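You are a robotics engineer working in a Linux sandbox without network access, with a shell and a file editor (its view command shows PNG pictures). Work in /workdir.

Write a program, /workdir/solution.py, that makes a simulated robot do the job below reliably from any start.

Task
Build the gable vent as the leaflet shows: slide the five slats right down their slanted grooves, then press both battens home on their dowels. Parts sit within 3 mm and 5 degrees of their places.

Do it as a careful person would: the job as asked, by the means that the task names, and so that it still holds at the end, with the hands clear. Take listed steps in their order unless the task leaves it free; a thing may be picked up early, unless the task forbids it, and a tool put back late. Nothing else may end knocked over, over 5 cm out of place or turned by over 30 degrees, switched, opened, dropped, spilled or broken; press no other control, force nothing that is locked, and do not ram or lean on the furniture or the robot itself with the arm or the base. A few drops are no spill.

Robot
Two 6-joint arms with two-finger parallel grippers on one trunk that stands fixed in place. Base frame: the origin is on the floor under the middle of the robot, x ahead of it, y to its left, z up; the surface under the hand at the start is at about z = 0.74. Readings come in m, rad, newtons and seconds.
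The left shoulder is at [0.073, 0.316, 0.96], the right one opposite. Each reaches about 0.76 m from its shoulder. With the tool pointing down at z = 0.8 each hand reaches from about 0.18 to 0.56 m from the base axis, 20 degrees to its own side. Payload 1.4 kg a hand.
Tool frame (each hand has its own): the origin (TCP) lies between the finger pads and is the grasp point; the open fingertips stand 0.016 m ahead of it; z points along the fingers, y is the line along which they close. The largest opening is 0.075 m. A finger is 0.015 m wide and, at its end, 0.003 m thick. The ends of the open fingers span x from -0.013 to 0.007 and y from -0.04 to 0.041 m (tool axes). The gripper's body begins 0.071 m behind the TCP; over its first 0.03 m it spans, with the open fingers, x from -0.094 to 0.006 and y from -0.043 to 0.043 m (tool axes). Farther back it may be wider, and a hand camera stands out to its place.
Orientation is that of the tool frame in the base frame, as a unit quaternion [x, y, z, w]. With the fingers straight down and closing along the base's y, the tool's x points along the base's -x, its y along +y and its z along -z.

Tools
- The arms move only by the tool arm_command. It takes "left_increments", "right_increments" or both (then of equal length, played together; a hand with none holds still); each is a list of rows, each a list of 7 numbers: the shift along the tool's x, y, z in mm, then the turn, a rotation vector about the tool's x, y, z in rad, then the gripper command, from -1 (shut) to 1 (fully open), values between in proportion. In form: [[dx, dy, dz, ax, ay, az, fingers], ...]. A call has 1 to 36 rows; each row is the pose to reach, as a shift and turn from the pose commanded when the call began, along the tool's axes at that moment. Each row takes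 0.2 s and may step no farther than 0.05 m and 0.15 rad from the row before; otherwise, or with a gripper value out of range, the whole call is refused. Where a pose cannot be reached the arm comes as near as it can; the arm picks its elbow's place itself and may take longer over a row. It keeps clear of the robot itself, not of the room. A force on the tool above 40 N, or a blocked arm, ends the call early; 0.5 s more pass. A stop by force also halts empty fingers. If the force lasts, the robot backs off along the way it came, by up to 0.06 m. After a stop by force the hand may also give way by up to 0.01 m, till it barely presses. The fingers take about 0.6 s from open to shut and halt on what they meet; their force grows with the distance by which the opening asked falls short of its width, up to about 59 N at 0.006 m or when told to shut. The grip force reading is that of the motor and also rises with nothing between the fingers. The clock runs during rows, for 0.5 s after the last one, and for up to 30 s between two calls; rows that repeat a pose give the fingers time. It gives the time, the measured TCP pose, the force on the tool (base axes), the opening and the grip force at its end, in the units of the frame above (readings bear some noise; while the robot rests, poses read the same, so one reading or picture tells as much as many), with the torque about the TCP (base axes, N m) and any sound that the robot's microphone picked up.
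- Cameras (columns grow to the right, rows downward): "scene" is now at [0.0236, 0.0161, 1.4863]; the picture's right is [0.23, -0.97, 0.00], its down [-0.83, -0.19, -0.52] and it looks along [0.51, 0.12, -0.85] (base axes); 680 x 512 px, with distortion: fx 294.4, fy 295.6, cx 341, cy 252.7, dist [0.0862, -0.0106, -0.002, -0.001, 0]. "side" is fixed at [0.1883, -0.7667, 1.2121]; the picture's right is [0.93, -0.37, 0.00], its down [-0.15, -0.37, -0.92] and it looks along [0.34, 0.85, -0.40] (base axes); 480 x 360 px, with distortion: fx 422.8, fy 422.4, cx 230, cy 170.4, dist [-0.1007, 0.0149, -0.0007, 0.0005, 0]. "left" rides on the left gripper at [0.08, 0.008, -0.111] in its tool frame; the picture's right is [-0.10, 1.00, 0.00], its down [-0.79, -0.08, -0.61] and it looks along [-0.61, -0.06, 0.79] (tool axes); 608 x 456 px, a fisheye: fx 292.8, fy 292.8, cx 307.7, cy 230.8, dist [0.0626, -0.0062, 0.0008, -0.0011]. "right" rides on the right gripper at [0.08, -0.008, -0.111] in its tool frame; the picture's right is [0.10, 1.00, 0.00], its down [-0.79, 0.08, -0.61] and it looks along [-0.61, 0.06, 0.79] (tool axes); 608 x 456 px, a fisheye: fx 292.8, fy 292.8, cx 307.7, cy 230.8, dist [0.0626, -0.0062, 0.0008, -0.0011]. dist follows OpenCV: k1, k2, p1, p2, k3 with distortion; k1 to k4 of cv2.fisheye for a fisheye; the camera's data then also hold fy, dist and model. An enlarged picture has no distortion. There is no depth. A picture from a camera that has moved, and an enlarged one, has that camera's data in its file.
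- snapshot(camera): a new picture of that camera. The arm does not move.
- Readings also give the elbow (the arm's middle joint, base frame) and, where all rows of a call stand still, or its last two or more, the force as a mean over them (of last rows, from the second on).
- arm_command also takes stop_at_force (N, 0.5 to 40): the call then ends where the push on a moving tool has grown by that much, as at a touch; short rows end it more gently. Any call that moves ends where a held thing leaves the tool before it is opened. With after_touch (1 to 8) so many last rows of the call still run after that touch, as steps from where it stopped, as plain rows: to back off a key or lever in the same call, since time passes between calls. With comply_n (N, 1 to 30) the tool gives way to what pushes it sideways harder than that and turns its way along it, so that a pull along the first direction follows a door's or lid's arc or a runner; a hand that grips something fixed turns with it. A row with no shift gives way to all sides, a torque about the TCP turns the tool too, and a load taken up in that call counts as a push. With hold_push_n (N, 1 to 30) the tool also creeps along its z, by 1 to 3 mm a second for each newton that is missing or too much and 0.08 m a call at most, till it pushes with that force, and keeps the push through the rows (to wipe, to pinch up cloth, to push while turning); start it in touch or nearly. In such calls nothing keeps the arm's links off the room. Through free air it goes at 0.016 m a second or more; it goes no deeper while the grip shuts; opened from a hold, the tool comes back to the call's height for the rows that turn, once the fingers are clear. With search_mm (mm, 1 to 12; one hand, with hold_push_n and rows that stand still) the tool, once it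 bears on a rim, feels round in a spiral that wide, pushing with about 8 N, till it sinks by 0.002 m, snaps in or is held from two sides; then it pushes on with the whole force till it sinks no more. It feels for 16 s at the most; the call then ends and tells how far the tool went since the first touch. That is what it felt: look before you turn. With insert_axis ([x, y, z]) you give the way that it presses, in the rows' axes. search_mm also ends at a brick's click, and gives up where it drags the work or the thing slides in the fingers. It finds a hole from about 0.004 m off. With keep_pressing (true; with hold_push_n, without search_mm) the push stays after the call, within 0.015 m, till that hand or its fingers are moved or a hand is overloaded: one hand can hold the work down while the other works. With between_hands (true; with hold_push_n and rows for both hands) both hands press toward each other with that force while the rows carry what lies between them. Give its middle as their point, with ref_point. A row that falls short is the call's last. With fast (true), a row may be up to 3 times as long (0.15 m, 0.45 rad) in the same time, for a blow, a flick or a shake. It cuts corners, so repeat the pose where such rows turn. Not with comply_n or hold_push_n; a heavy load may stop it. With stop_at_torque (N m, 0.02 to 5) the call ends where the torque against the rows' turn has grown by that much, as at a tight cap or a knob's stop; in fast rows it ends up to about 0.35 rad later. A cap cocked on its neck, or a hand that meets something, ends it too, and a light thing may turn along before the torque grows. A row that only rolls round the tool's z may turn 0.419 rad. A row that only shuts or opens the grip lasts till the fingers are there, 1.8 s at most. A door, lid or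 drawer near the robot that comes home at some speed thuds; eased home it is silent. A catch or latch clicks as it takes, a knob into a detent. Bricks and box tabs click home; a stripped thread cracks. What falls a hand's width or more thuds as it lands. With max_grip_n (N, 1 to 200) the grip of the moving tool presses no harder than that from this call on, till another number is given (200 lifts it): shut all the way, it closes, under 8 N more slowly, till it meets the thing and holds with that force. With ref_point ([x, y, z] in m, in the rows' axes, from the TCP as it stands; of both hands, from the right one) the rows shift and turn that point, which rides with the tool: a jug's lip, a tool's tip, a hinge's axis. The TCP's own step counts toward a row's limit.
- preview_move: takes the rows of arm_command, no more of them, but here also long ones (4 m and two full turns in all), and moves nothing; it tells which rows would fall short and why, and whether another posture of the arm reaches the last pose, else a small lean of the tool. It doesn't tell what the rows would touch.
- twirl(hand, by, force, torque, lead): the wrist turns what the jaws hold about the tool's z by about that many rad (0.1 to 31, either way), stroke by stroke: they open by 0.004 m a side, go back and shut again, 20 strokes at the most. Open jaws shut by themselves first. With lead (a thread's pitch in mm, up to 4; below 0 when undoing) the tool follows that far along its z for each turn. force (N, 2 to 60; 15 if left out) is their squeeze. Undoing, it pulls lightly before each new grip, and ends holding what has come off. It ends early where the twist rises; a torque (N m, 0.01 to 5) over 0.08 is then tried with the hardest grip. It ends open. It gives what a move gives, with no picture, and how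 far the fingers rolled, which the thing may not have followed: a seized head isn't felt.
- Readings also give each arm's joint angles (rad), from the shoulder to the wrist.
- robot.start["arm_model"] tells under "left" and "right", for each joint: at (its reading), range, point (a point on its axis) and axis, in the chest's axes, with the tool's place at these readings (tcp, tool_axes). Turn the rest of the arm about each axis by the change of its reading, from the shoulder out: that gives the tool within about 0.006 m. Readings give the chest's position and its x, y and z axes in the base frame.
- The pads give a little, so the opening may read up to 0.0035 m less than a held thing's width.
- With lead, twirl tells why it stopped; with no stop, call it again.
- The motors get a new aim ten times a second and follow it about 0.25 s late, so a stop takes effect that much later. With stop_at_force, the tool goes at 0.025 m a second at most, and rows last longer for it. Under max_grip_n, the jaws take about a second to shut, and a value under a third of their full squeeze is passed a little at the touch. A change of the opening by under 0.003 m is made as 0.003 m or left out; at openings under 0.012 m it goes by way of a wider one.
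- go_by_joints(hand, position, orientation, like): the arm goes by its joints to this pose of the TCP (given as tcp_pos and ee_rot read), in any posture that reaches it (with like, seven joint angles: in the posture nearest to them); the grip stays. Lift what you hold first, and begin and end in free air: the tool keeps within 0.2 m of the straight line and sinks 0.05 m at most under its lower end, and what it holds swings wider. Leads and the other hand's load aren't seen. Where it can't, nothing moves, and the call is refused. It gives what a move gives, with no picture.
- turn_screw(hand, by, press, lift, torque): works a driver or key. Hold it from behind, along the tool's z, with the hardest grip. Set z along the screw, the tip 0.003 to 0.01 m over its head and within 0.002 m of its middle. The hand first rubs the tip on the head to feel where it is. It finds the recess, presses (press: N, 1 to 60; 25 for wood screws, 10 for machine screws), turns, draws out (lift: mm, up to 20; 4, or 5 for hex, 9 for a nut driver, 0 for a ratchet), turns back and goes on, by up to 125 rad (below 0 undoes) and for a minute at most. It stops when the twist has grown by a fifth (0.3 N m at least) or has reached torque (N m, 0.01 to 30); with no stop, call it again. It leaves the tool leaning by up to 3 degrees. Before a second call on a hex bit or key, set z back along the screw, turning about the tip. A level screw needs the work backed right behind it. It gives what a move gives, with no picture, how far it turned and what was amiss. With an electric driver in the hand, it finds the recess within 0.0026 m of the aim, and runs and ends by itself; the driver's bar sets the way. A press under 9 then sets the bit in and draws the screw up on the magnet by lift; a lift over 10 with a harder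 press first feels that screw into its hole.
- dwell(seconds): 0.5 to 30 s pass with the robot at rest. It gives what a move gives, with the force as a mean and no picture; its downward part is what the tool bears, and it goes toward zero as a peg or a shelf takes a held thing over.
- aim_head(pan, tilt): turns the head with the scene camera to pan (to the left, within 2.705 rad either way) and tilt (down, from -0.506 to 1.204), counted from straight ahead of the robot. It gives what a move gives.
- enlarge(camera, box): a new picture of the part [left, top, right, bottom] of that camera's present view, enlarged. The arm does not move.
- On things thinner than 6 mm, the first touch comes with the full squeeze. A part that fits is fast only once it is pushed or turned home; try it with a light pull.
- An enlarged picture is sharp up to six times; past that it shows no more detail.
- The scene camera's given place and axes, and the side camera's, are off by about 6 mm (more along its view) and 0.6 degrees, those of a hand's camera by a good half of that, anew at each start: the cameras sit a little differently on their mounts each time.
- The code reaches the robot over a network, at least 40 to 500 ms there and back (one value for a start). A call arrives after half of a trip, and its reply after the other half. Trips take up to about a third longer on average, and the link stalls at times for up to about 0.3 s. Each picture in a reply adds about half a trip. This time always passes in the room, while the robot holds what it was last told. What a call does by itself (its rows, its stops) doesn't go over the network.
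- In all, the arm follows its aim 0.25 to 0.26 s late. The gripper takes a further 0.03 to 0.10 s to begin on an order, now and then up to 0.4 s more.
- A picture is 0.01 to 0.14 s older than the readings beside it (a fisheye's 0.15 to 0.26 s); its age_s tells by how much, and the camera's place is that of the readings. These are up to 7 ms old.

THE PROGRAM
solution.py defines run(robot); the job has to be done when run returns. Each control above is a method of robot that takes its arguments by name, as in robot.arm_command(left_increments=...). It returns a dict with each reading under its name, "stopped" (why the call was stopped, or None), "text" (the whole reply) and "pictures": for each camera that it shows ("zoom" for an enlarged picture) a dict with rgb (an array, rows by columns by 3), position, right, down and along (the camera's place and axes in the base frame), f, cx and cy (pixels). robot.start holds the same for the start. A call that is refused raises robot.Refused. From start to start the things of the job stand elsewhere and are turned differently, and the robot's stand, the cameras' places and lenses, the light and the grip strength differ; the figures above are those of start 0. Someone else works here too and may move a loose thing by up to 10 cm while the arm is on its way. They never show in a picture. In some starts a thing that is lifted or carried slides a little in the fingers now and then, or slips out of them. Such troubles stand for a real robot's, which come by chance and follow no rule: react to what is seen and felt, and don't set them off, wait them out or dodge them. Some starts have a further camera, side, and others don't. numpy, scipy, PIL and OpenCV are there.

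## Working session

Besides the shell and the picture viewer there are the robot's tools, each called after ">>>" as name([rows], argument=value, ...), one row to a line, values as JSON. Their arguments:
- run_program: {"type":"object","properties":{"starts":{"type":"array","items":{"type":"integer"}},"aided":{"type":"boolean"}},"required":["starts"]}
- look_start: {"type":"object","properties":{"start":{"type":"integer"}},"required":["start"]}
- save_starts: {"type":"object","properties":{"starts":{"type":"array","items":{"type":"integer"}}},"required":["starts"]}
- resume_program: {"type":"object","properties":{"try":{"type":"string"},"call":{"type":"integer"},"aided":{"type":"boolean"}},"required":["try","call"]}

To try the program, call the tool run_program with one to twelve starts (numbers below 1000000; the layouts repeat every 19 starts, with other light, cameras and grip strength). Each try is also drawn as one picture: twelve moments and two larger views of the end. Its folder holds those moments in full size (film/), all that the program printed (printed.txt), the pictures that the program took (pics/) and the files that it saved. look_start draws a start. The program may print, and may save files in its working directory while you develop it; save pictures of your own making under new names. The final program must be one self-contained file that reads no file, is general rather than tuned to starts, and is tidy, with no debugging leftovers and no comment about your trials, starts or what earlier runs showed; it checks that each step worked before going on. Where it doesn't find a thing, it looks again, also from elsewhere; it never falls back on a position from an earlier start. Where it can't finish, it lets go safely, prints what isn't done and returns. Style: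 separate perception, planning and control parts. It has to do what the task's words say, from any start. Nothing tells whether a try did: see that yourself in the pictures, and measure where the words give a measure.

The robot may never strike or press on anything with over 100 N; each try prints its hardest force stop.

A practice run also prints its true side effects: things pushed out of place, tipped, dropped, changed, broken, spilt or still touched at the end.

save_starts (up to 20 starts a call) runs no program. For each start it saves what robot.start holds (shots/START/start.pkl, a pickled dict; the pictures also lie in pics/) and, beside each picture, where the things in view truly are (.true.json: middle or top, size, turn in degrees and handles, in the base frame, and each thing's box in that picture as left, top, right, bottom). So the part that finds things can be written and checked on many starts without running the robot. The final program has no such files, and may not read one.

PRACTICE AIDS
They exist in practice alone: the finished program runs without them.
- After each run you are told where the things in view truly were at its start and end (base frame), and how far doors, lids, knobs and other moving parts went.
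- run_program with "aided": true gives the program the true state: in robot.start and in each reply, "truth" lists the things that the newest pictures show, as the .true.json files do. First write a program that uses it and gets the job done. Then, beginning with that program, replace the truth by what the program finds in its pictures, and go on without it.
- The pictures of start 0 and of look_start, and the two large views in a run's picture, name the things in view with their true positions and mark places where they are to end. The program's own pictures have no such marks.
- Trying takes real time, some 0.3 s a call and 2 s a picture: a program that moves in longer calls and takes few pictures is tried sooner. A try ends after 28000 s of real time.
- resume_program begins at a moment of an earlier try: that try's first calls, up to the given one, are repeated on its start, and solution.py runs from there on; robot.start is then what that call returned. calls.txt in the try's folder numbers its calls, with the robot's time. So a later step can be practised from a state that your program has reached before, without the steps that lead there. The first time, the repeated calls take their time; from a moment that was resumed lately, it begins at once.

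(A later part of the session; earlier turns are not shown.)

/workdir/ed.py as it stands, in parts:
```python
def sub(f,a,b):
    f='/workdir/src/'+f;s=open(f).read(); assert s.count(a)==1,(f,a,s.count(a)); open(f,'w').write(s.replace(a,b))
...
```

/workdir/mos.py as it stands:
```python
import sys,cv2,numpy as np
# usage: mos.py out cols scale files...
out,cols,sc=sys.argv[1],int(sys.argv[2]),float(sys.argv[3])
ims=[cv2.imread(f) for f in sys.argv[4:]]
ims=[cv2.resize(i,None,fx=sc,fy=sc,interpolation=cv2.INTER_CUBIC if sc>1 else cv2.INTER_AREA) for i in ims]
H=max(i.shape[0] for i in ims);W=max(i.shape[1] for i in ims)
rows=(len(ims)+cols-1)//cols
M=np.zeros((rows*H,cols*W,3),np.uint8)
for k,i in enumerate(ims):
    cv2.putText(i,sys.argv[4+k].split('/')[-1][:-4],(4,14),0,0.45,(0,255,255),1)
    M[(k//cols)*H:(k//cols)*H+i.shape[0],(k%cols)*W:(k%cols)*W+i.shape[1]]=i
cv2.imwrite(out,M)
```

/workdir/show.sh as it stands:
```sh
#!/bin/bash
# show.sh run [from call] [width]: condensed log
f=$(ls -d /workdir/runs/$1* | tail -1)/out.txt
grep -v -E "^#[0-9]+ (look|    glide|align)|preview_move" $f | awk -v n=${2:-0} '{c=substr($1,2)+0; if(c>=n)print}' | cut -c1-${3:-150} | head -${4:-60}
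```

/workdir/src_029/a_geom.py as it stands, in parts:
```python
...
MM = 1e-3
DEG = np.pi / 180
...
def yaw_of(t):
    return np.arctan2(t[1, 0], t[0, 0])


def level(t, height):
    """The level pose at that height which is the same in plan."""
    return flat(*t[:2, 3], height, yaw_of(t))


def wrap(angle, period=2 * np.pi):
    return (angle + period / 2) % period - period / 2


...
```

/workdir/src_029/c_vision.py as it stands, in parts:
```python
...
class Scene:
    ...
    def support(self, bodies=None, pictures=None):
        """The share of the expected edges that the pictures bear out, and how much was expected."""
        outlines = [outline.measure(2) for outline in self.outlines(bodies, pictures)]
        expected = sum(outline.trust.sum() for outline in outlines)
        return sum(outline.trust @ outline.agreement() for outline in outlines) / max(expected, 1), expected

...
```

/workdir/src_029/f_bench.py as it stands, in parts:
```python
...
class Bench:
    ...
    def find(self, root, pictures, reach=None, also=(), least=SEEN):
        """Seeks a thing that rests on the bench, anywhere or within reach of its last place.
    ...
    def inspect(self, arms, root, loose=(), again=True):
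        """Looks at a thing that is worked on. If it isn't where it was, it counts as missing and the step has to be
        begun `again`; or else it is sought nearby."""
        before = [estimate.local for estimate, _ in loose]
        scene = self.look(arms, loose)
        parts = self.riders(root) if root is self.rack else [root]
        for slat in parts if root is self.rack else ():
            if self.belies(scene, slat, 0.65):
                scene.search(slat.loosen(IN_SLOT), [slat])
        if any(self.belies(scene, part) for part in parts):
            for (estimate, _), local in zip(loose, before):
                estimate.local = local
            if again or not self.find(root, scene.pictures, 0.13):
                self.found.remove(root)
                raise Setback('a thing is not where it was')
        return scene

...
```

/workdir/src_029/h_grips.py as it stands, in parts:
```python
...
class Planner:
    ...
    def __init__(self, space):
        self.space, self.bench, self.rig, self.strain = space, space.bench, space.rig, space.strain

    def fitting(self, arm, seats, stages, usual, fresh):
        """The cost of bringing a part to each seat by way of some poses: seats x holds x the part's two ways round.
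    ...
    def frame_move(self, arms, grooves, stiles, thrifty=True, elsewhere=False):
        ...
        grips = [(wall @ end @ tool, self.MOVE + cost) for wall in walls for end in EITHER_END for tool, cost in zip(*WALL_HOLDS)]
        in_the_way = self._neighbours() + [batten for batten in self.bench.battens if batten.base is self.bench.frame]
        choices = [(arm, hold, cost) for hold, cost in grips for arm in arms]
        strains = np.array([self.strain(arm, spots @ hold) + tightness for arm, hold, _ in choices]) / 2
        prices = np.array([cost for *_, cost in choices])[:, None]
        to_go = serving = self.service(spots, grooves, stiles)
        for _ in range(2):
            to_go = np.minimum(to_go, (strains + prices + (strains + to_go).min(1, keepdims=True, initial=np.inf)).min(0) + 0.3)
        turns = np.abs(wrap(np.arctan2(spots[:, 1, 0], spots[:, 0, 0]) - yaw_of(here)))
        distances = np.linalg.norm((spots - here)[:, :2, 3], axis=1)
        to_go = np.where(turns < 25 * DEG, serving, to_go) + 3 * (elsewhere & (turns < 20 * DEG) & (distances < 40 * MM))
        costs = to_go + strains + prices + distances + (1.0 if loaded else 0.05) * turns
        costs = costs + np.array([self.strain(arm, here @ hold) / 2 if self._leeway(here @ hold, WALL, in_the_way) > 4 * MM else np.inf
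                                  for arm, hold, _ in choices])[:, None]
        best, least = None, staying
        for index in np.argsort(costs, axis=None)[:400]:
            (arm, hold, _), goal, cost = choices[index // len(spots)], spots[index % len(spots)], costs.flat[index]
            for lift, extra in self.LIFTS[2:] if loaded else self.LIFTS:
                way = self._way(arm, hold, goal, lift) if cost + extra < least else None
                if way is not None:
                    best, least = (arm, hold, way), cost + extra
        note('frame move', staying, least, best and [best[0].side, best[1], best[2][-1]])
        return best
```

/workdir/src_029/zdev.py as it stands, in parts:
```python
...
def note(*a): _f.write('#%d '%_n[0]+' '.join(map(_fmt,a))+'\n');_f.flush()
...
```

```bash
cd /workdir; ./show.sh 030_start71 255 170 60 | cut -c1-150; cat runs/030_start71/calls.txt | sed -n '270,276p;310,316p;353,364p' | cut -c1-150; ls runs/030_start71 | tr '\n' ' ' | cut -c1-1500
```

```text
#261 carried frame@(438,-108,804|-90.3)
#261    truth vent frame [0.434, -0.098, 0.779] -90 0
#265 frame frame@(439,-100,804|-89.5)
#265    truth vent frame [0.434, -0.1, 0.779] -90 0
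#265 take batten [   0.    0.   13.    0.  168.    0.]
#274   ! arm_command stopped in row 8 (right hand): the held thing left the tool; the commanded pose is now the measured one
#274 SETBACK the right hand has lost its load
#284 survey rack@(462,387,787|-73.3) 0 0
#284 survey frame@(438,-99,804|-89.4) 0.892 368
#284 find batten0@(485,-265,748|9.3) 0.946 [0.95 0.6 0.46 0.51 0.45]
#284 frame move inf 1.24 [left (0,-143,-16|180.0) (443,-70,804|-90.0)]
#296 carried frame@(443,-78,803|-91.2)
#300 frame frame@(443,-81,804|-91.6)
#300 take batten [-60.   0.  13.   0. 156.   0.]
#314   ! arm_command stopped in row 11 (right hand): the held thing left the tool; the commanded pose is now the measured one
#314 SETBACK the right hand has lost its load
#321 survey rack@(462,387,787|-73.3) 0 0
#321 survey frame@(442,-81,804|-91.3) 0.855 390
#321 find frame@(442,-81,804|-91.3) 0.855 [0.86 0.5 0.55 0.49 0.6]
#321 find batten0@(480,-31,748|0.9) 0.665 [0.67 0.47 0.3 0.59 0.33]
#321 places batten0@(491,-77,800|-1.4) [  0.    0.  800.3  -1.1  -2.1  -0. ] [0.7 0.89 0.78 0.81 0.68 0.83 0.91 0.68 0.7 0.85 0.83 0.87 0.77]
#357 entered [-1.1 -0.5  0.2 -1.1 -0.7  0.1]
#357    truth cedar batten [0.434, -0.202, 0.812] 88 0
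#357    truth cedar batten [0.441, 0.037, 0.812] -92 179
#358 press [ -0.  -0. -20.] [-1.3  0.5 19.9] 31.2
#360 press [ -0.  -0. -28.] [-1.  -0.7 23.2] 31.2
#362   ! arm_command stopped in row 29 (right hand): the arm was blocked; the commanded pose is now the measured one
#362 press [ -0.  -0. -35.] [ 1.2  0.9  1.5] 31.2
#368 heights [ 0.5 -0.5] 0.793 72.8
#368    truth cedar batten [0.434, -0.202, 0.812] 88 0
#368    truth cedar batten [0.442, 0.037, 0.812] -92 180
270 463.8 s snapshot
271 465.6 s arm_command
272 466.8 s arm_command
273 468.8 s arm_command
274 470.9 s arm_command
275 471.0 s preview_move
276 477.6 s arm_command
310 531.8 s preview_move
311 538.4 s arm_command
312 539.4 s arm_command
313 539.5 s preview_move
314 542.7 s arm_command
315 542.8 s preview_move
316 542.9 s preview_move
353 599.0 s snapshot
354 603.3 s arm_command
355 605.5 s arm_command
356 605.5 s snapshot
357 605.6 s snapshot
358 611.9 s arm_command
359 614.2 s arm_command
360 619.6 s arm_command
361 622.4 s arm_command
362 628.6 s arm_command
363 629.8 s arm_command
364 631.0 s arm_command
calls.txt film film.png look011.jpg look014.jpg look018.jpg look021.jpg look024.jpg look026.jpg look035.jpg look038.jpg look040.jpg look052.jpg look056.jpg look059.jpg look064.jpg look068.jpg look070.jpg look081.jpg look086.jpg look090.jpg look095.jpg look099.jpg look101.jpg look112.jpg look118.jpg look121.jpg look126.jpg look130.jpg look132.jpg look143.jpg look147.jpg look150.jpg look155.jpg look159.jpg look161.jpg look169.jpg look172.jpg look174.jpg look186.jpg look190.jpg look193.jpg look198.jpg look202.jpg look204.jpg look219.jpg look225.jpg look231.jpg look237.jpg look241.jpg look248.jpg look254.jpg look256.jpg look265.jpg look268.jpg look270.jpg look289.jpg look291.jpg look300.jpg look303.jpg look305.jpg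 look324.jpg look326.jpg look337.jpg look343.jpg look349.jpg look353.jpg look357.jpg look368.jpg out.txt pics printed.txt scenes.pkl solution.py state274.pkl state314.pkl 
```

View /workdir/runs/030_start71/film.png

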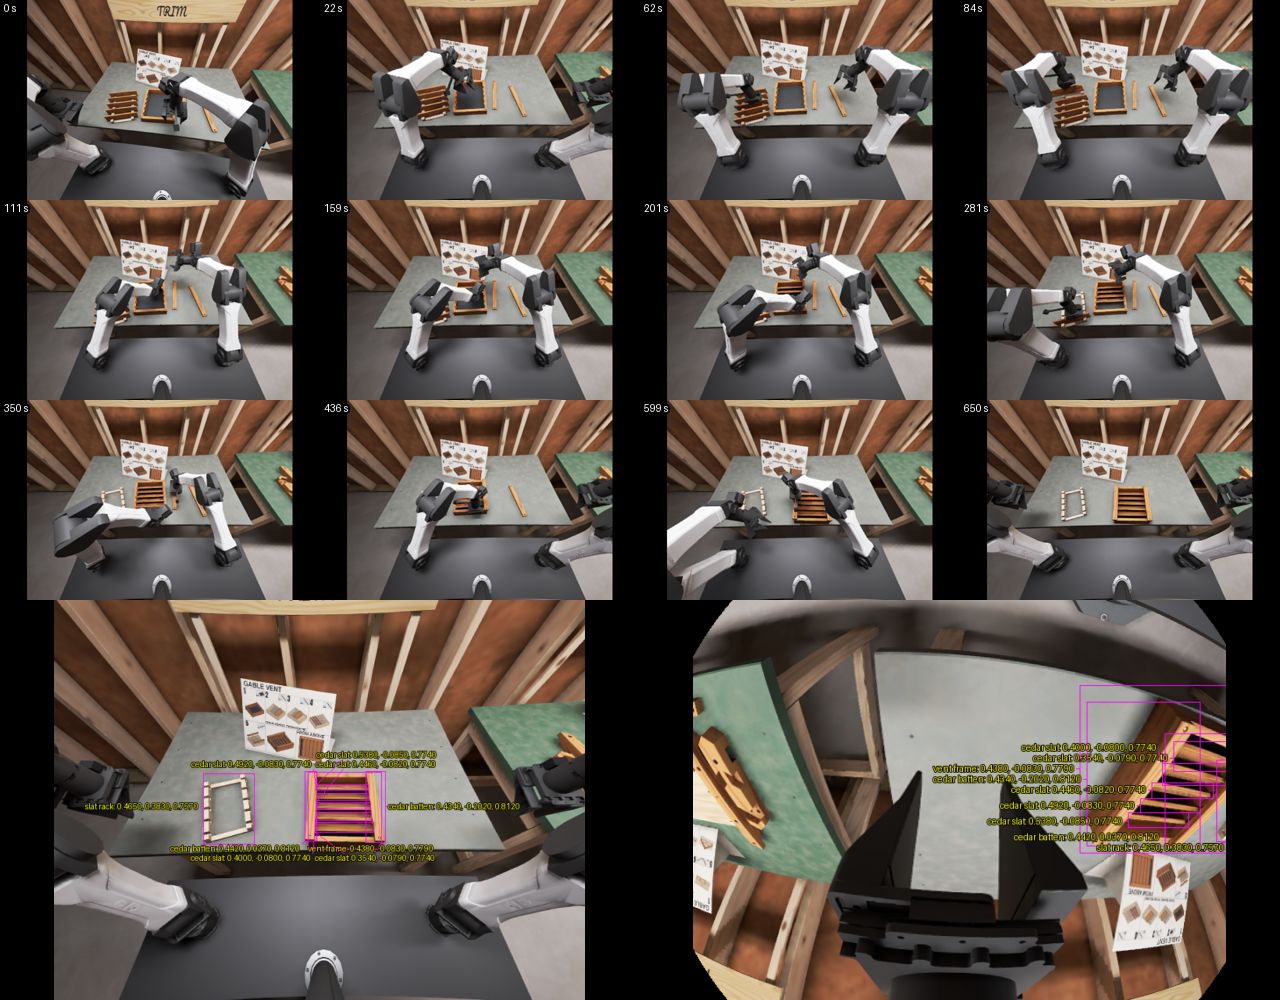

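```bash
cd /workdir; ls runs/030_start71/pics | tail -40 | tr '\n' ' '; python3 mos.py v/a.png 1 0.8 runs/030_start71/look357.jpg runs/030_start71/look368.jpg
```

```text
347_right.json 347_right.png 349_right.json 349_right.png 363_zoom.json 363_zoom.png 364_zoom.json 364_zoom.png 365_zoom.json 365_zoom.png 366_zoom.json 366_zoom.png 369_right.json 369_right.png 371_right.json 371_right.png 382_left.json 382_left.png 383_right.json 383_right.png 388_left.json 388_left.png 389_right.json 389_right.png 394_left.json 394_left.png 395_right.json 395_right.png 399_left.json 399_left.png 400_right.json 400_right.png 403_left.json 403_left.png 404_right.json 404_right.png 415_left.json 415_left.png 416_right.json 416_right.png 
```

View /workdir/v/a.png

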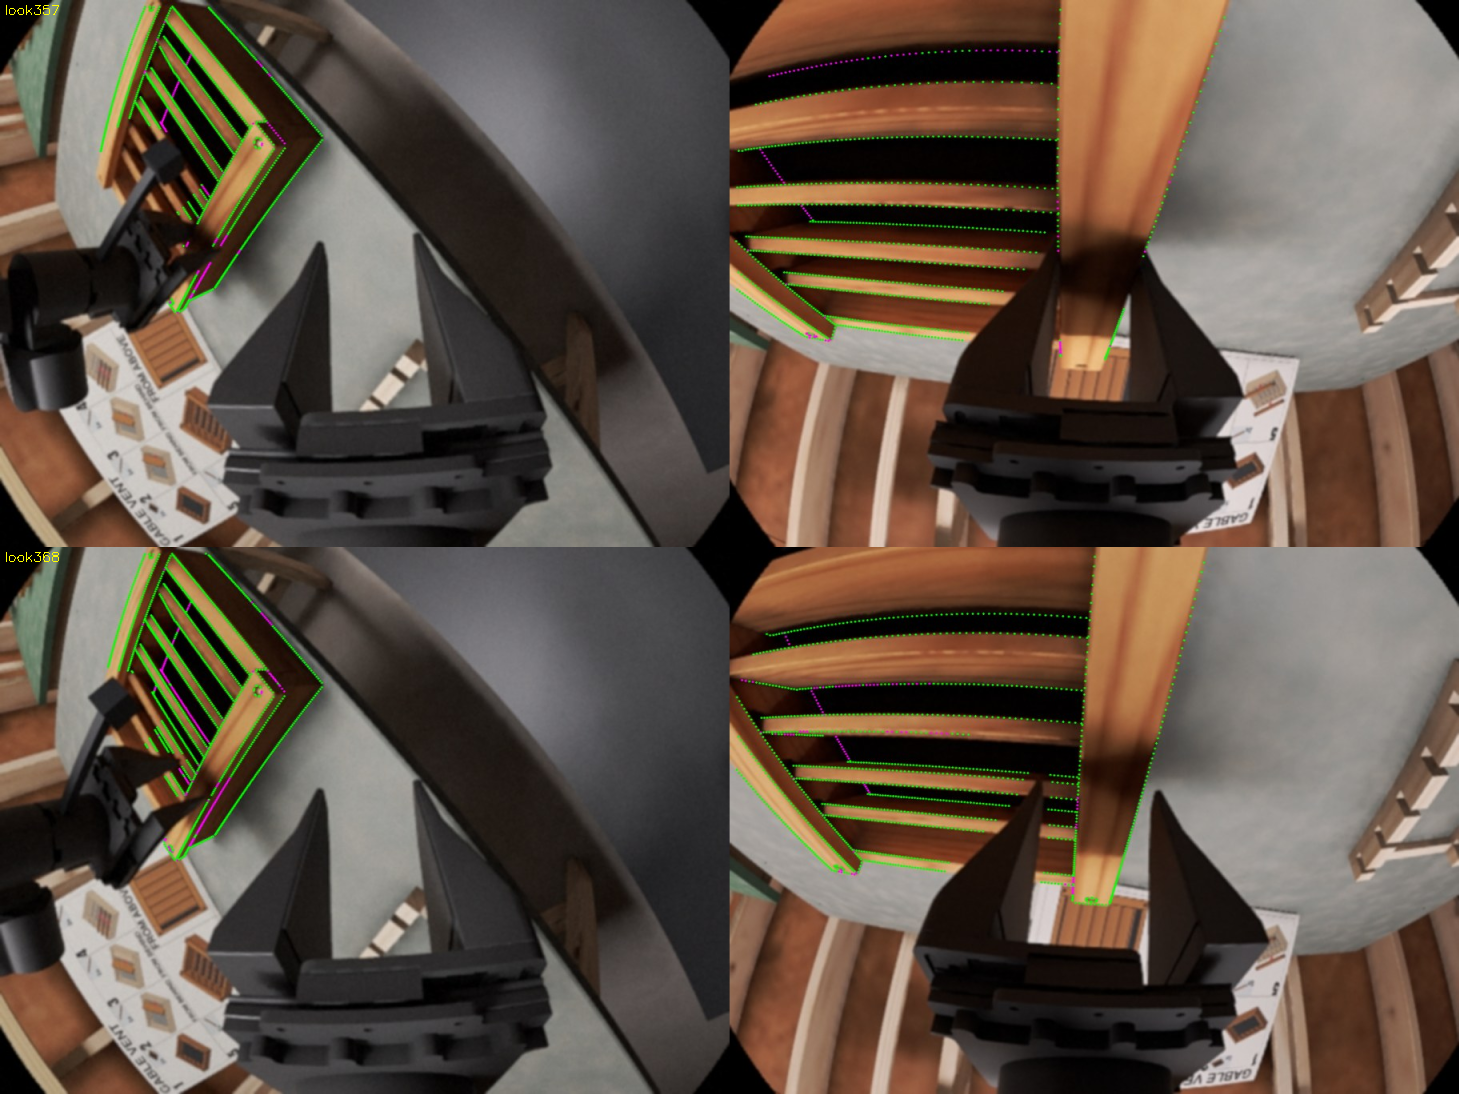

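```bash
cd /workdir; g(){ grep -v preview runs/$1/out.txt | awk -v a=$2 -v b=$3 '{c=substr($1,2)+0; if(c>=a&&c<=b&&$1~/^#/)print}' | cut -c1-${4:-170}; }; g 030_start70 45 57; echo; g 030_start70 277 291; grep -E "frame move|frame frame|take batten" runs/030_start70/out.txt | tail -5; grep -h -A4 "carried" runs/0{27,29,30}*/out.txt | grep -E "carried|truth vent" | head -0
```

```text
#45     glide l 9 [-0.6  1.7 -0.6 -0.6  0.1  0.1] [ 3.1 -0.3  0. ] room 0.27
#45 frame move inf 2.17 [right (0,-143,-16|-0.0) (490,20,844|-90.0)]
#51 look r[-3.6  7.8  0.8 -0.1 -0.1  0.2] frame:0.58(66) rack:0.88(28)
#52     glide r 5 [ 3.3  1.2  3.7 -0.5  0.5  0.1] [-0.1 -0.3  0.3] room 0.61
#53 look r[-0.1  1.4  1.3  0.2  0.2 -0.2] frame:0.61(46) rack:0.91(12)
#54     glide r 1 [ 0.7  1.   0.5 -0.   0.  -0. ] [-0.7  0.9  0. ] room 0.62
#56 SETBACK the right hand missed its grip

#277 look l[ 0.  -0.1  0.8 -0.1 -0.  -0. ] frame:0.88(156)
#277 frame frame@(432,23,804|-80.5)
#277    truth vent frame [0.44, 0.027, 0.779] -81 0
#277 frame move 3 2.57 [left (0,-143,-16|180.0) (429,30,804|-80.0)]
#281 look l[-0.1 -0.   0.6 -0.1 -0.1  0. ] frame:0.88(138)
#282     glide l 4 [-2.4  0.8 -1.8  0.2 -0.3 -0.3] [ 0.1 -0.4  1.3] room 0.72
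#283 look l[ 1.1  0.5  1.5 -0.1  0.3 -0. ] frame:0.88(105)
#284     glide l 1 [ 0.7 -1.   0.3  0.3 -0.1  0.1] [ 0.4  1.3  0.3] room 0.74
#286     glide l 12 [-3.9  1.3  0.6 -0.1 -0.3  0.3] [ 1.4 -2.6 -0.8] room 0.75
#287     glide l 1 [-2.2  0.4  0.4 -0.2 -0.6  0.3] [ 1.8 -2.  -1.8] room 0.76
#287 carried frame@(431,28,805|-80.0)
#287    truth vent frame [0.439, 0.028, 0.779] -81 0
#288     glide l 1 [-0.1 -0.6  1.  -0.  -0.2  0.3] [-2.3  2.3  0.5] room 0.76
#290     glide l 6 [-2.3  1.9 -1.  -0.2 -0.4 -0.1] [-0.6  0.2 -1. ] room 0.48
#291 look l[ 0.1  0.   0.3  0.1  0.  -0. ] frame:0.85(160)
#291 frame frame@(432,25,804|-80.7)
#291    truth vent frame [0.439, 0.027, 0.779] -81 0
#291 frame move 3 2.57 [left (0,-143,-16|180.0) (429,30,804|-80.0)]
#571 frame frame@(430,25,804|-81.8)
#571 frame move 3 2.68 [left (0,-143,-16|180.0) (429,30,804|-80.0)]
#584 frame frame@(431,26,804|-81.8)
#584 frame move 1.57 1.57 None
#584 take batten [-60.   0.  13.   0. 156.   0.]
```

```bash
cd /workdir; cat src/g_plan.py; cat dev.py
```

```text
# =============================================================================
# Planning: clearance, paths and places to look from
# =============================================================================

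FINGERS_DOWN = turn('y', np.pi)
THINGS_TOP = BENCH_Z + 0.09


@functools.lru_cache(None)
def skin_of(solids, spacing):
    return np.vstack([solid.skin(spacing) for solid in solids])


def nearest(points, obstacles, least=0.05):
    """The least distance from points to (pose, solid) pairs, if it is under `least`."""
    for place, solid in obstacles:
        corners = apply(place, solid.corners)
        near = points[np.all((points > corners.min(0) - least) & (points < corners.max(0) + least), 1)]
        if len(near):
            least = min(least, solid.distance(apply(inverse(place), near)).min())
    return least


def gap_to_stand(points):
    return np.maximum(points[..., 0] - STAND_FRONT, points[..., 2] - STAND_TOP)


def in_sight(cameras, point):
    """For each pose of a hand camera, whether a point lies in the part of its picture that the gripper leaves free."""
    x, y, z = unit(np.einsum('nji,nj->ni', cameras[:, :3, :3], point - cameras[:, :3, 3])).T
    return (y > -0.65) & (y < np.minimum(np.abs(x) - 0.17, 0.45)) & (z > 0.57)


class Space:
    """Answers where an arm and its load may go."""

    GAP = 20 * MM     # kept to everything on a long way
    BERTH = 35 * MM   # kept to the other arm on top of that
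    # Where the gripper, its camera and the wrist stand out farthest, in the tool's axes.
    EXTREMES = np.array([(-95, -45, -71), (-95, 45, -71), (100, 0, -113), (-44, 0, -170), (-44, 0, -270)]) * MM

    def __init__(self, bench):
        self.bench, self.rig = bench, bench.rig
        self.random = np.random.default_rng(0)
        self.setbacks = 0   # in a row; the more there are, the more the choices vary

    def strain(self, arm, tools):
        """How hard tool poses are for an arm: 0 where it has room to spare, infinite where it can't take them."""
        room = arm.room_at(tools)
        extremes = apply_each(tools, self.EXTREMES)
        gap = (np.minimum(gap_to_stand(extremes), extremes[..., 0] - TRUNK_FRONT) - (0, 0, 0.02, 0.04, 0.04)).min(-1)
        cost = 4 * np.maximum(0.35 - room, 0) + 6 * np.maximum(0.25 - room, 0) + 25 * np.maximum(0.04 - gap, 0)
        return np.where((room < max(0.13 - 0.015 * self.setbacks, 0.06)) | (gap < 10 * MM), np.inf, cost)

    def resting(self):
        return [(body.pose, solid) for body in self.bench.bodies() if not self.bench.is_held(body) for solid in body.shape.solids]

    def far_limit(self):
        """Nothing goes farther back than the parts lie or the work needs: the leaflet stands there."""
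        return max([self.bench.front + self.bench.WORK_DEPTH]
                   + [apply(place, solid.corners)[:, 0].max() + 10 * MM for place, solid in self.resting()])

    def carried(self, arm):
        """Surface points of the arm's load, in the tool's axes."""
        points = [apply(inverse(arm.pose) @ body.pose, skin_of(tuple(body.shape.solids), 9 * MM))
                  for body in self.bench.bodies() if body.rides_on(arm.hand)]
        return np.vstack(points + [np.zeros((0, 3))])

    def partner(self, arm):
        """The other arm and its load as obstacles."""
        other = self.rig.other(arm)
        load = [(body, solid) for body in self.bench.bodies() if body.rides_on(other.hand) for solid in body.shape.solids]
        return [(estimate.pose, solid) for estimate, solid in other.solids() + load]

    def gauge(self, arm, partner=None, berth=BERTH):
        """A function that gives the least gap which the arm keeps at given joint readings."""
        things, partner, far = self.resting(), partner or self.partner(arm), self.far_limit()
        floor = THINGS_TOP if self.bench.missing() else BENCH_Z
        gripper = gripper_solids(round(max(arm.gap, arm.opening), 3))
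        on_tool = np.vstack([skin_of(tuple(gripper[:4]), 16 * MM), skin_of(tuple(gripper[4:]), 8 * MM), self.carried(arm)])

        def clearance(joints):
            links = [apply(place, skin_of((solid,), 35 * MM)) for place, solid in zip(arm.calibration.links(joints), LINKS)]
            hand = apply(arm.calibration.tool(joints), on_tool)
            points = np.vstack([hand, *links[1:]])
            return min(points[:, 2].min() - floor, far + 20 * MM - points[:, 0].max(),
                       gap_to_stand(points).min(), hand[:, 0].min() - TRUNK_FRONT,
                       nearest(points[points[:, 2] < THINGS_TOP + 0.05], things),
                       nearest(np.vstack([points, links[0]]), partner, berth + 0.03) - berth)

        return clearance

    def route(self, arm, target):
        """Joint readings that lead to a tool pose, or None. Paths grow from both ends until two of them meet."""
        start, goal, clearance = arm.joints, arm.calibration.joints(target), self.gauge(arm)
        tight = [(end, clearance(end) - 2 * MM) for end in (start, goal)]
        if arm.calibration.room(goal) < 0 or tight[1][1] < -2 * MM:
            return None

        def steps(a, b):
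            return np.linspace(a, b, int(np.abs(b - a).max() / 0.04) + 2)[1:]

        def free(a, b):
            return all(clearance(q) >= min(self.GAP, *(gap + 0.04 * np.abs(q - end).max() for end, gap in tight))
                       for q in self.random.permutation(steps(a, b)))

        trees, refusals = ([[start]], [[goal]]), 0
        for attempt in range(240):
            grown, other = trees[attempt % 2], trees[1 - attempt % 2]
            path = grown[self.random.integers(len(grown))]
            if attempt:
                via = self._stray(arm, path[-1], other[0][0], 0.2 + attempt / 100)
                if arm.calibration.room(via) < 0.06 or not free(path[-1], via):
                    continue
                path = path + [via]
                grown.append(path)
            rest = min(other, key=lambda p: np.linalg.norm(p[-1] - path[-1]))
            if free(path[-1], rest[-1]):
                corners = (path + rest[::-1])[::-1 if attempt % 2 else 1]
                for index in reversed(range(1, len(corners) - 1)):
                    if not refusals and free(corners[index - 1], corners[index + 1]):
                        del corners[index]
                if arm.may_follow(np.vstack(list(map(steps, corners, corners[1:])))):
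                    return corners[1:]
                refusals += 1
                if refusals > 3:
                    break
        return None

    def _stray(self, arm, joints, toward, boldness):
        """Joint readings near the given ones: the hand higher up, or drawn in and part of the way on."""
        if self.random.random() < 0.3:
            return arm.calibration.joints(self.above(arm, arm.calibration.tool(joints), self.random.uniform(0.03, 0.1)))
        tuck = self.random.uniform(0, 0.5) * np.array([0, -1, 0.6, 0.3, 0, 0])
        return joints + self.random.uniform(0, 0.7) * (toward - joints) + tuck + self.random.normal(size=6) * 0.25 * boldness

    @staticmethod
    def above(arm, tool, rise):
        """A pose over the given one, drawn back toward the shoulder as far as the arm's reach asks for."""
        inward = unit((arm.model.base - tool[:3, 3]) * (1, 1, 0))
        places = np.array([shift(*(inward * back + (0, 0, rise))) for back in np.linspace(0, 0.75 * rise, 7)]) @ tool
        return places[np.argmax(np.minimum(arm.room_at(places), min(0.25, arm.room_at(tool)) - 0.02))]

    @staticmethod
    def aside(arm):
        """Where a hand is out of the way and out of the head camera's view of the bench."""
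        return shift(0.29, -0.52 * arm.model.sign, 1.0) @ turn('y', -10 * DEG) @ FINGERS_DOWN

    def viewpoints(self, arm, spot, toward, distance, landmarks=(), keep_clear=(), berth=BERTH):
        """Differing tool poses, best first, from which the hand camera sees a spot from about the direction `toward`.
        `landmarks` are (point, cost of not seeing it) pairs."""
        partner = list(keep_clear) or self.partner(arm)
        offsets = np.array([(turn('z', a) @ turn('y', b))[:3, 2] for b in np.arange(0, 61, 12) * DEG
                            for a in np.linspace(0, 2 * np.pi, int(12 * np.sin(b) / 0.4) + 1, endpoint=False)])
        scales = np.repeat((0.85, 1.0, 1.2, 1.45, 1.7), len(offsets))
        offsets = np.tile(offsets, (5, 1))
        right = unit(np.cross((0.1, 1.0, 0.0), -offsets))
        eyes = np.array([pose(np.c_[r, np.cross(-o, r), -o], spot + o * distance * s) for r, o, s in zip(right, offsets, scales)])
        costs = np.arccos(np.clip(offsets @ unit(np.array(toward)), -1, 1)) + 1.5 * np.abs(np.log(scales))
        costs += 0.2 * self.setbacks * self.random.normal(size=len(costs))
        # How far the spot lies over and beside the picture's middle.
        glances = np.array([(18, 0), (30, 0), (8, 0), (-4, 0), (22, -18), (22, 18), (5, -30), (5, 30)]) * DEG
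        aims = turn('z', np.arange(0, 360, 15) * DEG)[:, None] @ turn('y', -glances[:, 1]) @ turn('x', -glances[:, 0])
        cameras = (eyes[:, None] @ aims.reshape(-1, 4, 4)).reshape(-1, 4, 4)
        eye = np.arange(len(cameras)) // (len(cameras) // len(eyes))
        tools = cameras @ inverse(arm.lens.local)
        joints = arm.calibration.joints(tools)
        room = arm.calibration.room(joints)
        cameras, eye, tools, joints, room = (values[room > 0.12] for values in (cameras, eye, tools, joints, room))
        costs = costs[eye] + 1.5 * np.maximum(0.35 - room, 0) + 0.08 * np.abs(joints - arm.joints).max(1)
        for point, cost in [(spot, 0.3), *landmarks]:
            hidden = np.any([solid.hides(apply(inverse(place), point), apply(inverse(place), eyes[:, :3, 3]), 0)
                             for place, solid in partner], 0)
            costs += cost * (hidden[eye] | ~in_sight(cameras, point))
        clearance, given = self.gauge(arm, partner, berth), []
        for batch in np.array_split(np.argsort(costs), len(costs) // 500 + 1):
            for index in batch[self._may_pass(arm, joints[batch], partner, berth + self.GAP)][:40]:
                if all(np.abs(joints[index] - other).max() > 0.4 for other in given) and clearance(joints[index]) > self.GAP:
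                    given.append(joints[index])
                    yield tools[index]

    @staticmethod
    def _may_pass(arm, joints, obstacles, gap):
        """A rough test for many joint readings at once: the indices of those at which the arm's corners keep the gap."""
        places = [*arm.calibration.links(joints)[1:], *[arm.calibration.tool(joints)] * 5]
        solids = [*LINKS[1:], *gripper_solids(FULL_OPENING)[:3], *gripper_solids(FULL_OPENING)[4::4]]
        points = np.concatenate([apply_each(place, solid.corners) for place, solid in zip(places, solids)], 1)
        index = np.flatnonzero(points[..., 2].min(1) > BENCH_Z)
        for place, solid in obstacles:
            index = index[solid.distance(apply(inverse(place), points[index])).min(1) > gap]
        return index
import os,json,pickle,glob,time
os.environ['OMP_NUM_THREADS']='1';os.environ['OPENBLAS_NUM_THREADS']='1'
_src=''.join(open(f).read() for f in sorted(glob.glob('/workdir/src/[a-z]_*.py')))
open('/workdir/lib.py','w').write(_src)
from lib import *
np.set_printoptions(precision=2,suppress=True,linewidth=200)
def truth(s):
    T={}
    for f in glob.glob(f'shots/{s}/pics/*.true.json'):
        for t in json.load(open(f))['things']: T[(t['name'],tuple(t['centre']))]=t
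    return [t for k,t in sorted(T.items())]
def tp(t): return flat(*t['centre'],t['yaw']*DEG)
def load(f):
    d=json.load(open(f[:-4]+'.json'));d['rgb']=cv2.imread(f)[...,::-1];return d
def draw(scene,pic,S=2,bodies=None):
    im=cv2.resize(np.clip(pic.rgb[...,::-1],0,255).astype('u1'),None,fx=S,fy=S,interpolation=cv2.INTER_CUBIC)
    for o in scene.outlines(bodies,[pic]):
        o.measure(2)
        for p,a in zip(o.pixels,o.agreement()):
            cv2.circle(im,tuple((((p+.5)*S-.5)*16).astype(int)),int(10*S),(0,255,0) if a>.5 else (255,0,255),-1,cv2.LINE_AA,4)
    return im
def tile(ims,cols,out='v/a.png'):
    H=max(i.shape[0] for i in ims);W=max(i.shape[1] for i in ims);rows=(len(ims)+cols-1)//cols
    M=np.zeros((rows*H,cols*W,3),np.uint8)
    for k,i in enumerate(ims): M[(k//cols)*H:(k//cols)*H+i.shape[0],(k%cols)*W:(k%cols)*W+i.shape[1]]=i
    cv2.imwrite(out,M)
def mmdeg(v): return np.r_[v[:3]*1000,v[3:]/DEG]
def rpose(r,s): return pose(Rotation.from_quat(r[s+'_ee_rot']).as_matrix(),r[s+'_tcp_pos'])
import lib
lib.note=lambda *a:None;lib.truths=lambda *a:None;lib.watch=lambda *a:None
def state(f):
    class U(pickle._Unpickler):
        def persistent_load(s,p): return getattr(lib,p[1])
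        def load_newobj(s):
            args=s.stack.pop();cls=s.stack.pop();s.append(cls.__new__(cls,*args))
    J=U(open(f,'rb')).load();B=J.bench;B.frame.shape=FRAME;B.rack.shape=RACK
    for b in B.slats: b.shape=SLAT
    for b in B.battens: b.shape=BATTEN
    for a in J.rig.arms: a.may_follow=lambda p:True
    return J
def f(a): return '(%.0f,%.0f,%.0f|%.0f)'%(*(a[:3,3]*1000),yaw_of(a)/DEG)
```

```bash
cd /workdir; python3 mos.py v/a.png 1 0.8 runs/030_start33/look061.jpg runs/030_start33/look065.jpg; grep -c "did not find its grooves" runs/02[3-9]*/out.txt runs/03*/out.txt | grep -v ":0"; grep -c "take slat" runs/02[3-9]*/out.txt runs/03*/out.txt | awk -F: '{s+=$2}END{print s}'; ./show.sh 030_start70 56 170 8;  ./show.sh 030_start33 30 170 16
```

```text
runs/025_start47/out.txt:2
runs/026_start27/out.txt:1
runs/026_start43/out.txt:1
runs/027_start46/out.txt:1
runs/027_start9/out.txt:1
runs/030_start33/out.txt:1
338
#56 SETBACK the right hand missed its grip
#64 survey frame@(474,10,804|-85.0) 0.483 197
#64 survey rack@(439,318,787|-97.1) 0.961 278
#64 survey batten0@(563,-261,748|-4.3) 0.96 99.1
#64 survey batten1@(473,-172,748|-1.1) 0.94 49.8
#64 find frame@(521,14,804|-84.1) 0.965 [0.89 0.97 0.49 0.45 0.43 0.43 0.54 0.49 0.45 0.49]
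#64 frame move 1.63 1.63 None
#81 entered [  0.5   2.   56.7   0.5   2.3  55.7]
#34 rack -0.05 -0.0486 rack@(421,374,787|-74.2)
#34    truth slat rack [0.419, 0.37, 0.757] -75 0
#34 frame move 1.59 1.59 None
#34 take slat [   0.    0.   31.    0.  180.    0.]
#43 frame move 1.61 1.61 None
#65 shifted
#65 entered [  1.5   5.1  69.9   1.5   5.   70. ]
#66 SETBACK the slat did not find its grooves
#76 survey frame@(525,88,804|-87.1) 0.958 257
#76 survey rack@(421,375,787|-74.3) 0.946 284
#76 survey batten0@(494,-303,748|11.4) 0.962 99.6
#76 survey batten1@(556,-120,748|-4.9) 0.87 49.8
#76 find batten1@(556,-120,748|-4.9) 0.87 [0.87 0.58 0.58 0.49 0.51]
#76 frame move 1.64 1.64 None
#93 entered [  0.6   1.1  54.5   0.6   1.3  56.1]
#98 heights [ 0.3 -0.5] 0.982 29.5
```

View /workdir/v/a.png

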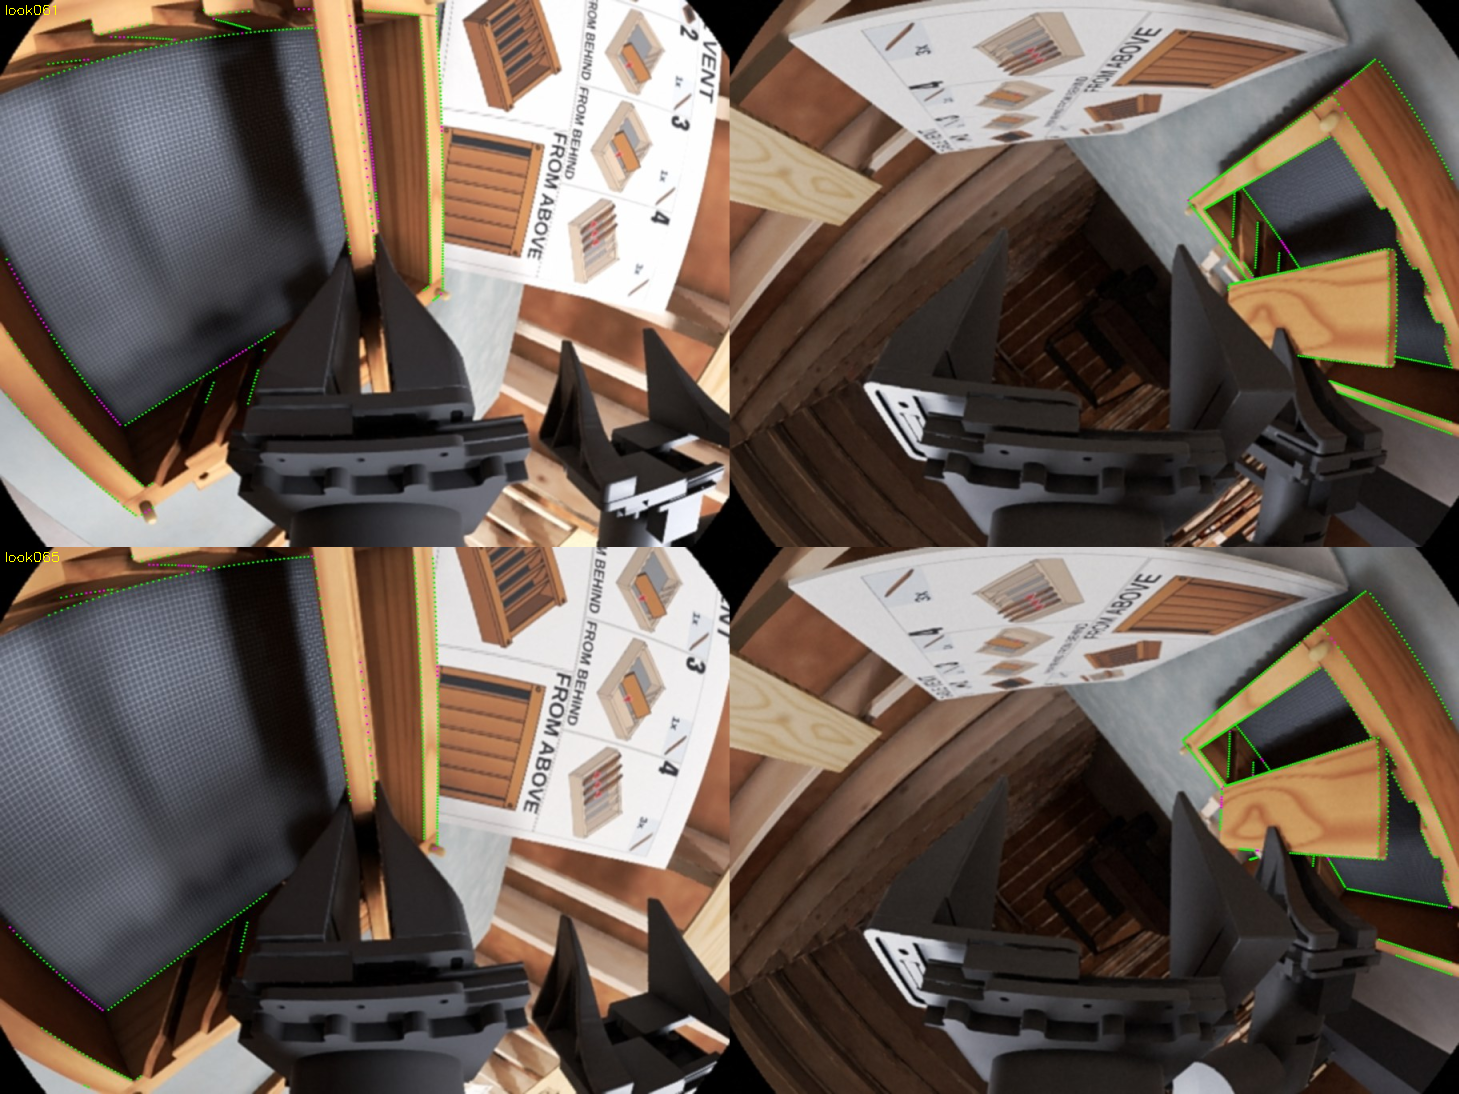

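```bash
cd /workdir; cat > e2.py <<'E'
from ed import *
sub('g_plan.py','''        cost = 4 * np.maximum(0.35 - room, 0) + 6 * np.maximum(0.25 - room, 0) + 25 * np.maximum(0.04 - gap, 0)
        return np.where((room < max(0.13 - 0.015 * self.setbacks, 0.06)) | (gap < 10 * MM), np.inf, cost)
''','''        cost = sum(slope * np.maximum(enough - room, 0) for enough, slope in ((0.35, 4), (0.25, 6), (0.14, 40)))
        return np.where((room < 0.07) | (gap < 10 * MM), np.inf, cost + 25 * np.maximum(0.04 - gap, 0))
''')
sub('h_grips.py','''        self.space, self.bench, self.rig, self.strain = space, space.bench, space.rig, space.strain
''','''        self.space, self.bench, self.rig, self.strain = space, space.bench, space.rig, space.strain
        self.goals = []   # where the frame has been sent so far
''')
sub('h_grips.py','''        turns = np.abs(wrap(np.arctan2(spots[:, 1, 0], spots[:, 0, 0]) - yaw_of(here)))
        distances = np.linalg.norm((spots - here)[:, :2, 3], axis=1)
        to_go = np.where(turns < 25 * DEG, serving, to_go) + 3 * (elsewhere & (turns < 20 * DEG) & (distances < 40 * MM))
''','''        distances, turns = apart_in_plan(spots, here)
        to_go = np.where(turns < 25 * DEG, serving, to_go) + 3 * (elsewhere & (turns < 20 * DEG) & (distances < 40 * MM))
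        for distance, angle in (apart_in_plan(spots, goal) for goal in self.goals):
            to_go = to_go + 0.6 * ((distance < 15 * MM) & (angle < 5 * DEG))
''')
sub('h_grips.py','''        note('frame move', staying''','''        self.goals += best[2][-1:] if best else []
        note('frame move', staying''')
sub('a_geom.py','''def level(t, height):''','''def apart_in_plan(poses, other):
    """Distances and angles, as seen from above, between a stack of level poses and another one."""
    return (np.linalg.norm((poses - other)[:, :2, 3], axis=1),
            np.abs(wrap(np.arctan2(poses[:, 1, 0], poses[:, 0, 0]) - yaw_of(other))))


def level(t, height):''')
sub('f_bench.py','''        if any(self.belies(scene, part) for part in parts):
''','''        if any(self.belies(scene, part) for part in parts) or self.fits_elsewhere(scene, root):
''')
sub('f_bench.py','''    @staticmethod
    def belies(''','''    def fits_elsewhere(self, scene, root):
        """Evenly spaced grooves fit fairly well at a wrong place too, so a middling fit is put to the test."""
        return (root is self.frame and self.belies(scene, root, 0.72)
                and self.find(root, scene.pictures, 0.13, least=scene.support([root])[0] + 0.15))

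    @staticmethod
    def belies(''')
E
python3 e2.py && ./build.sh; cat t12.py | head -50; cat t22.py | head -70
```

```text
from dev import *
import lib,sys
lib.note=lambda *a:None
FR=dict(zip(range(19),[0]*19))
def setup(s,front=None):
    class R:
        start=pickle.load(open(f'shots/{s}/start.pkl','rb'))
    rig=Rig(R)
    Bench._lens_place=staticmethod(lambda arm,data:Estimate(inverse(arm.reading)@reported_place(data),base=arm.hand))
    B=Bench(rig);T=truth(s)
    g=lambda n:[t for t in T if t['name']==n]
    t=g('vent frame')[0];B.frame.local=flat(*t['centre'][:2],FRAME_TOP,t['yaw']*DEG)
    t=g('slat rack')[0];B.rack.local=flat(*t['centre'][:2],RACK_SLAT_Z,t['yaw']*DEG)
    for b,t in zip(B.battens,g('cedar batten')): b.local=flat(*t['centre'],(t['yaw']+90)*DEG)
    B.found=[B.frame,B.rack,*B.battens]
    d=R.start['pictures']['scene'];B.wide_view=Picture(d,Estimate(reported_place(d)));B.measure_front()
    S=Space(B);return rig,B,S,Planner(S)
def f(a): return '(%.0f,%.0f,%.0f|%.0f)'%(*(a[:3,3]*1000),yaw_of(a)/DEG)
if __name__=='__main__':
  for s in map(int,sys.argv[1:]) if sys.argv[1:] else range(19):
    rig,B,S,P=setup(s);t0=time.time();out='%d front %.3f %s'%(s,B.front,f(B.frame.pose))
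    def mv(gr,st):
        global out
        for i in range(4):
            m=P.frame_move(rig.arms,gr,st)
            if m is None: break
            out+=' ->%s%s%s'%(m[0].side[0],np.round(m[1][:2,3]*1000).astype(int),f(m[2][-1]));B.frame.local=flat(*m[2][-1][:2,3],FRAME_TOP,yaw_of(m[2][-1]))
    mv([4,3,2,1,0],[-1,1])
    F=B.frame.pose[None]
    out+=' slat %.2f %.2f'%(P.slat_fitting(F,4).min(),P.slat_fitting(F,0).min())
    fit=P.slat_fitting(F,4)[0].min(1)-SLAT_HOLDS[1]
    pull=P.rack_pull(4);out+=' pull %.0f (%.2f)'%(pull*1000,P.slat_holds(B.rack.pose@shift(y=-pull)@B.slats[4].local,4)[1].min())
    for k,b in enumerate(B.slats): b.base=B.frame;b.local=slat_seat(k)
    st=[-1,1];bt=list(B.battens)
    while st:
        mv([],st)
        b,k=P.next_batten(st);c=min(x[2][0] for x in P.batten_costs(B.frame.pose[None],st) if x[0] is b and x[1]==k);out+=' bat %d %.2f'%(k,c)
        st.remove(k);bt.remove(b);b.base=B.frame;b.local=batten_seat(k)
    print(out,'%.0fs'%(time.time()-t0),flush=True)
from t12 import *
def synth(seed):
    r=np.random.default_rng(seed);rig,B,S,P=setup(0)
    while True:
        B.front=r.choice([.276,.276,r.uniform(.228,.34)])
        yaw=(r.choice([-90,-90,-90,0,90,180])+r.uniform(-22,22))*DEG
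        B.frame.local=flat(B.front+r.uniform(.178,.25),r.uniform(-.13,.115),FRAME_TOP,yaw);F=B.frame.pose
        B.rack.local=flat(r.uniform(.46,.545),F[1,3]+r.uniform(.28,.38),RACK_SLAT_Z,(-90+r.uniform(-30,30))*DEG)
        for b,(lo,hi) in zip(B.battens,((.17,.27),(.26,.43))):
            b.local=flat(r.uniform(.45,.585),F[1,3]-r.uniform(lo,hi),BENCH_Z+.008,r.normal()*14*DEG)
        bg=nearest(apply(B.battens[0].pose,skin_of(tuple(BATTEN.solids),.01)),[(B.battens[1].pose,BATTEN.solids[0])])
        if outline_gaps(F[None],footprint(B.slats[0]))[0]>.03 and min(outline_gaps(F[None],footprint(b))[0] for b in [B.rack]+B.slats)>.04 and min(outline_gaps(F[None],footprint(b))[0] for b in B.battens)>.015 and bg>.025 and P._depths(F[None])[0][0]>B.front: return rig,B,S,P
def play(rig,B,S,P):
    out='front %.3f %s'%(B.front,f(B.frame.pose));worst=0;n=0
    def mv(gr,st,arms=None):
        nonlocal out,n
        for i in range(5):
            m=P.frame_move(arms or rig.arms,gr,st)
            if m is None: break
            n+=1;out+=' ->%s%s'%(m[0].side[0],f(m[2][-1]));B.frame.local=flat(*m[2][-1][:2,3],FRAME_TOP,yaw_of(m[2][-1]))
    mv([4,3,2,1,0],[-1,1])
    F=B.frame.pose[None]
    c=[P.slat_fitting(F,4).min(),P.slat_fitting(F,0).min()]
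    pull=P.rack_pull(4);c+=[P.slat_holds(B.rack.pose@shift(y=-pull)@B.slats[4].local,4)[1].min()];out+=' slat %.2f %.2f pull %.0f %.2f'%(c[0],c[1],pull*1000,c[2])
    for k,b in enumerate(B.slats): b.base=B.frame;b.local=slat_seat(k)
    st=[-1,1]
    while st:
        mv([],st)
        b,k=P.next_batten(st);c+=[min(x[2][0] for x in P.batten_costs(B.frame.pose[None],st) if x[0] is b and x[1]==k)]
        if c[-1]>6:
            rig.right.gap=.03;B.take_up(rig.right,b,P.batten_hold(b,k));out+=' HOLD';arms=rig.arms;rig.arms=arms;mv([],st,[rig.left]);c[-1]=P.batten_fitting(B.frame.pose[None],k).min();rig.right.load=None
        out+=' bat %d %.2f'%(k,c[-1])
        st.remove(k);b.base=B.frame;b.local=batten_seat(k)
    return max(c),n,out
if __name__=='__main__':
    for seed in range(int(sys.argv[1]),int(sys.argv[2])):
        a=synth(seed);desc=' '.join(f(b.pose) for b in [a[1].rack]+a[1].battens)
        w,n,out=play(*a)
        if w>4.5 or n>3 or 'HOLD' in out: print(seed,out,'|',desc,flush=True)
```

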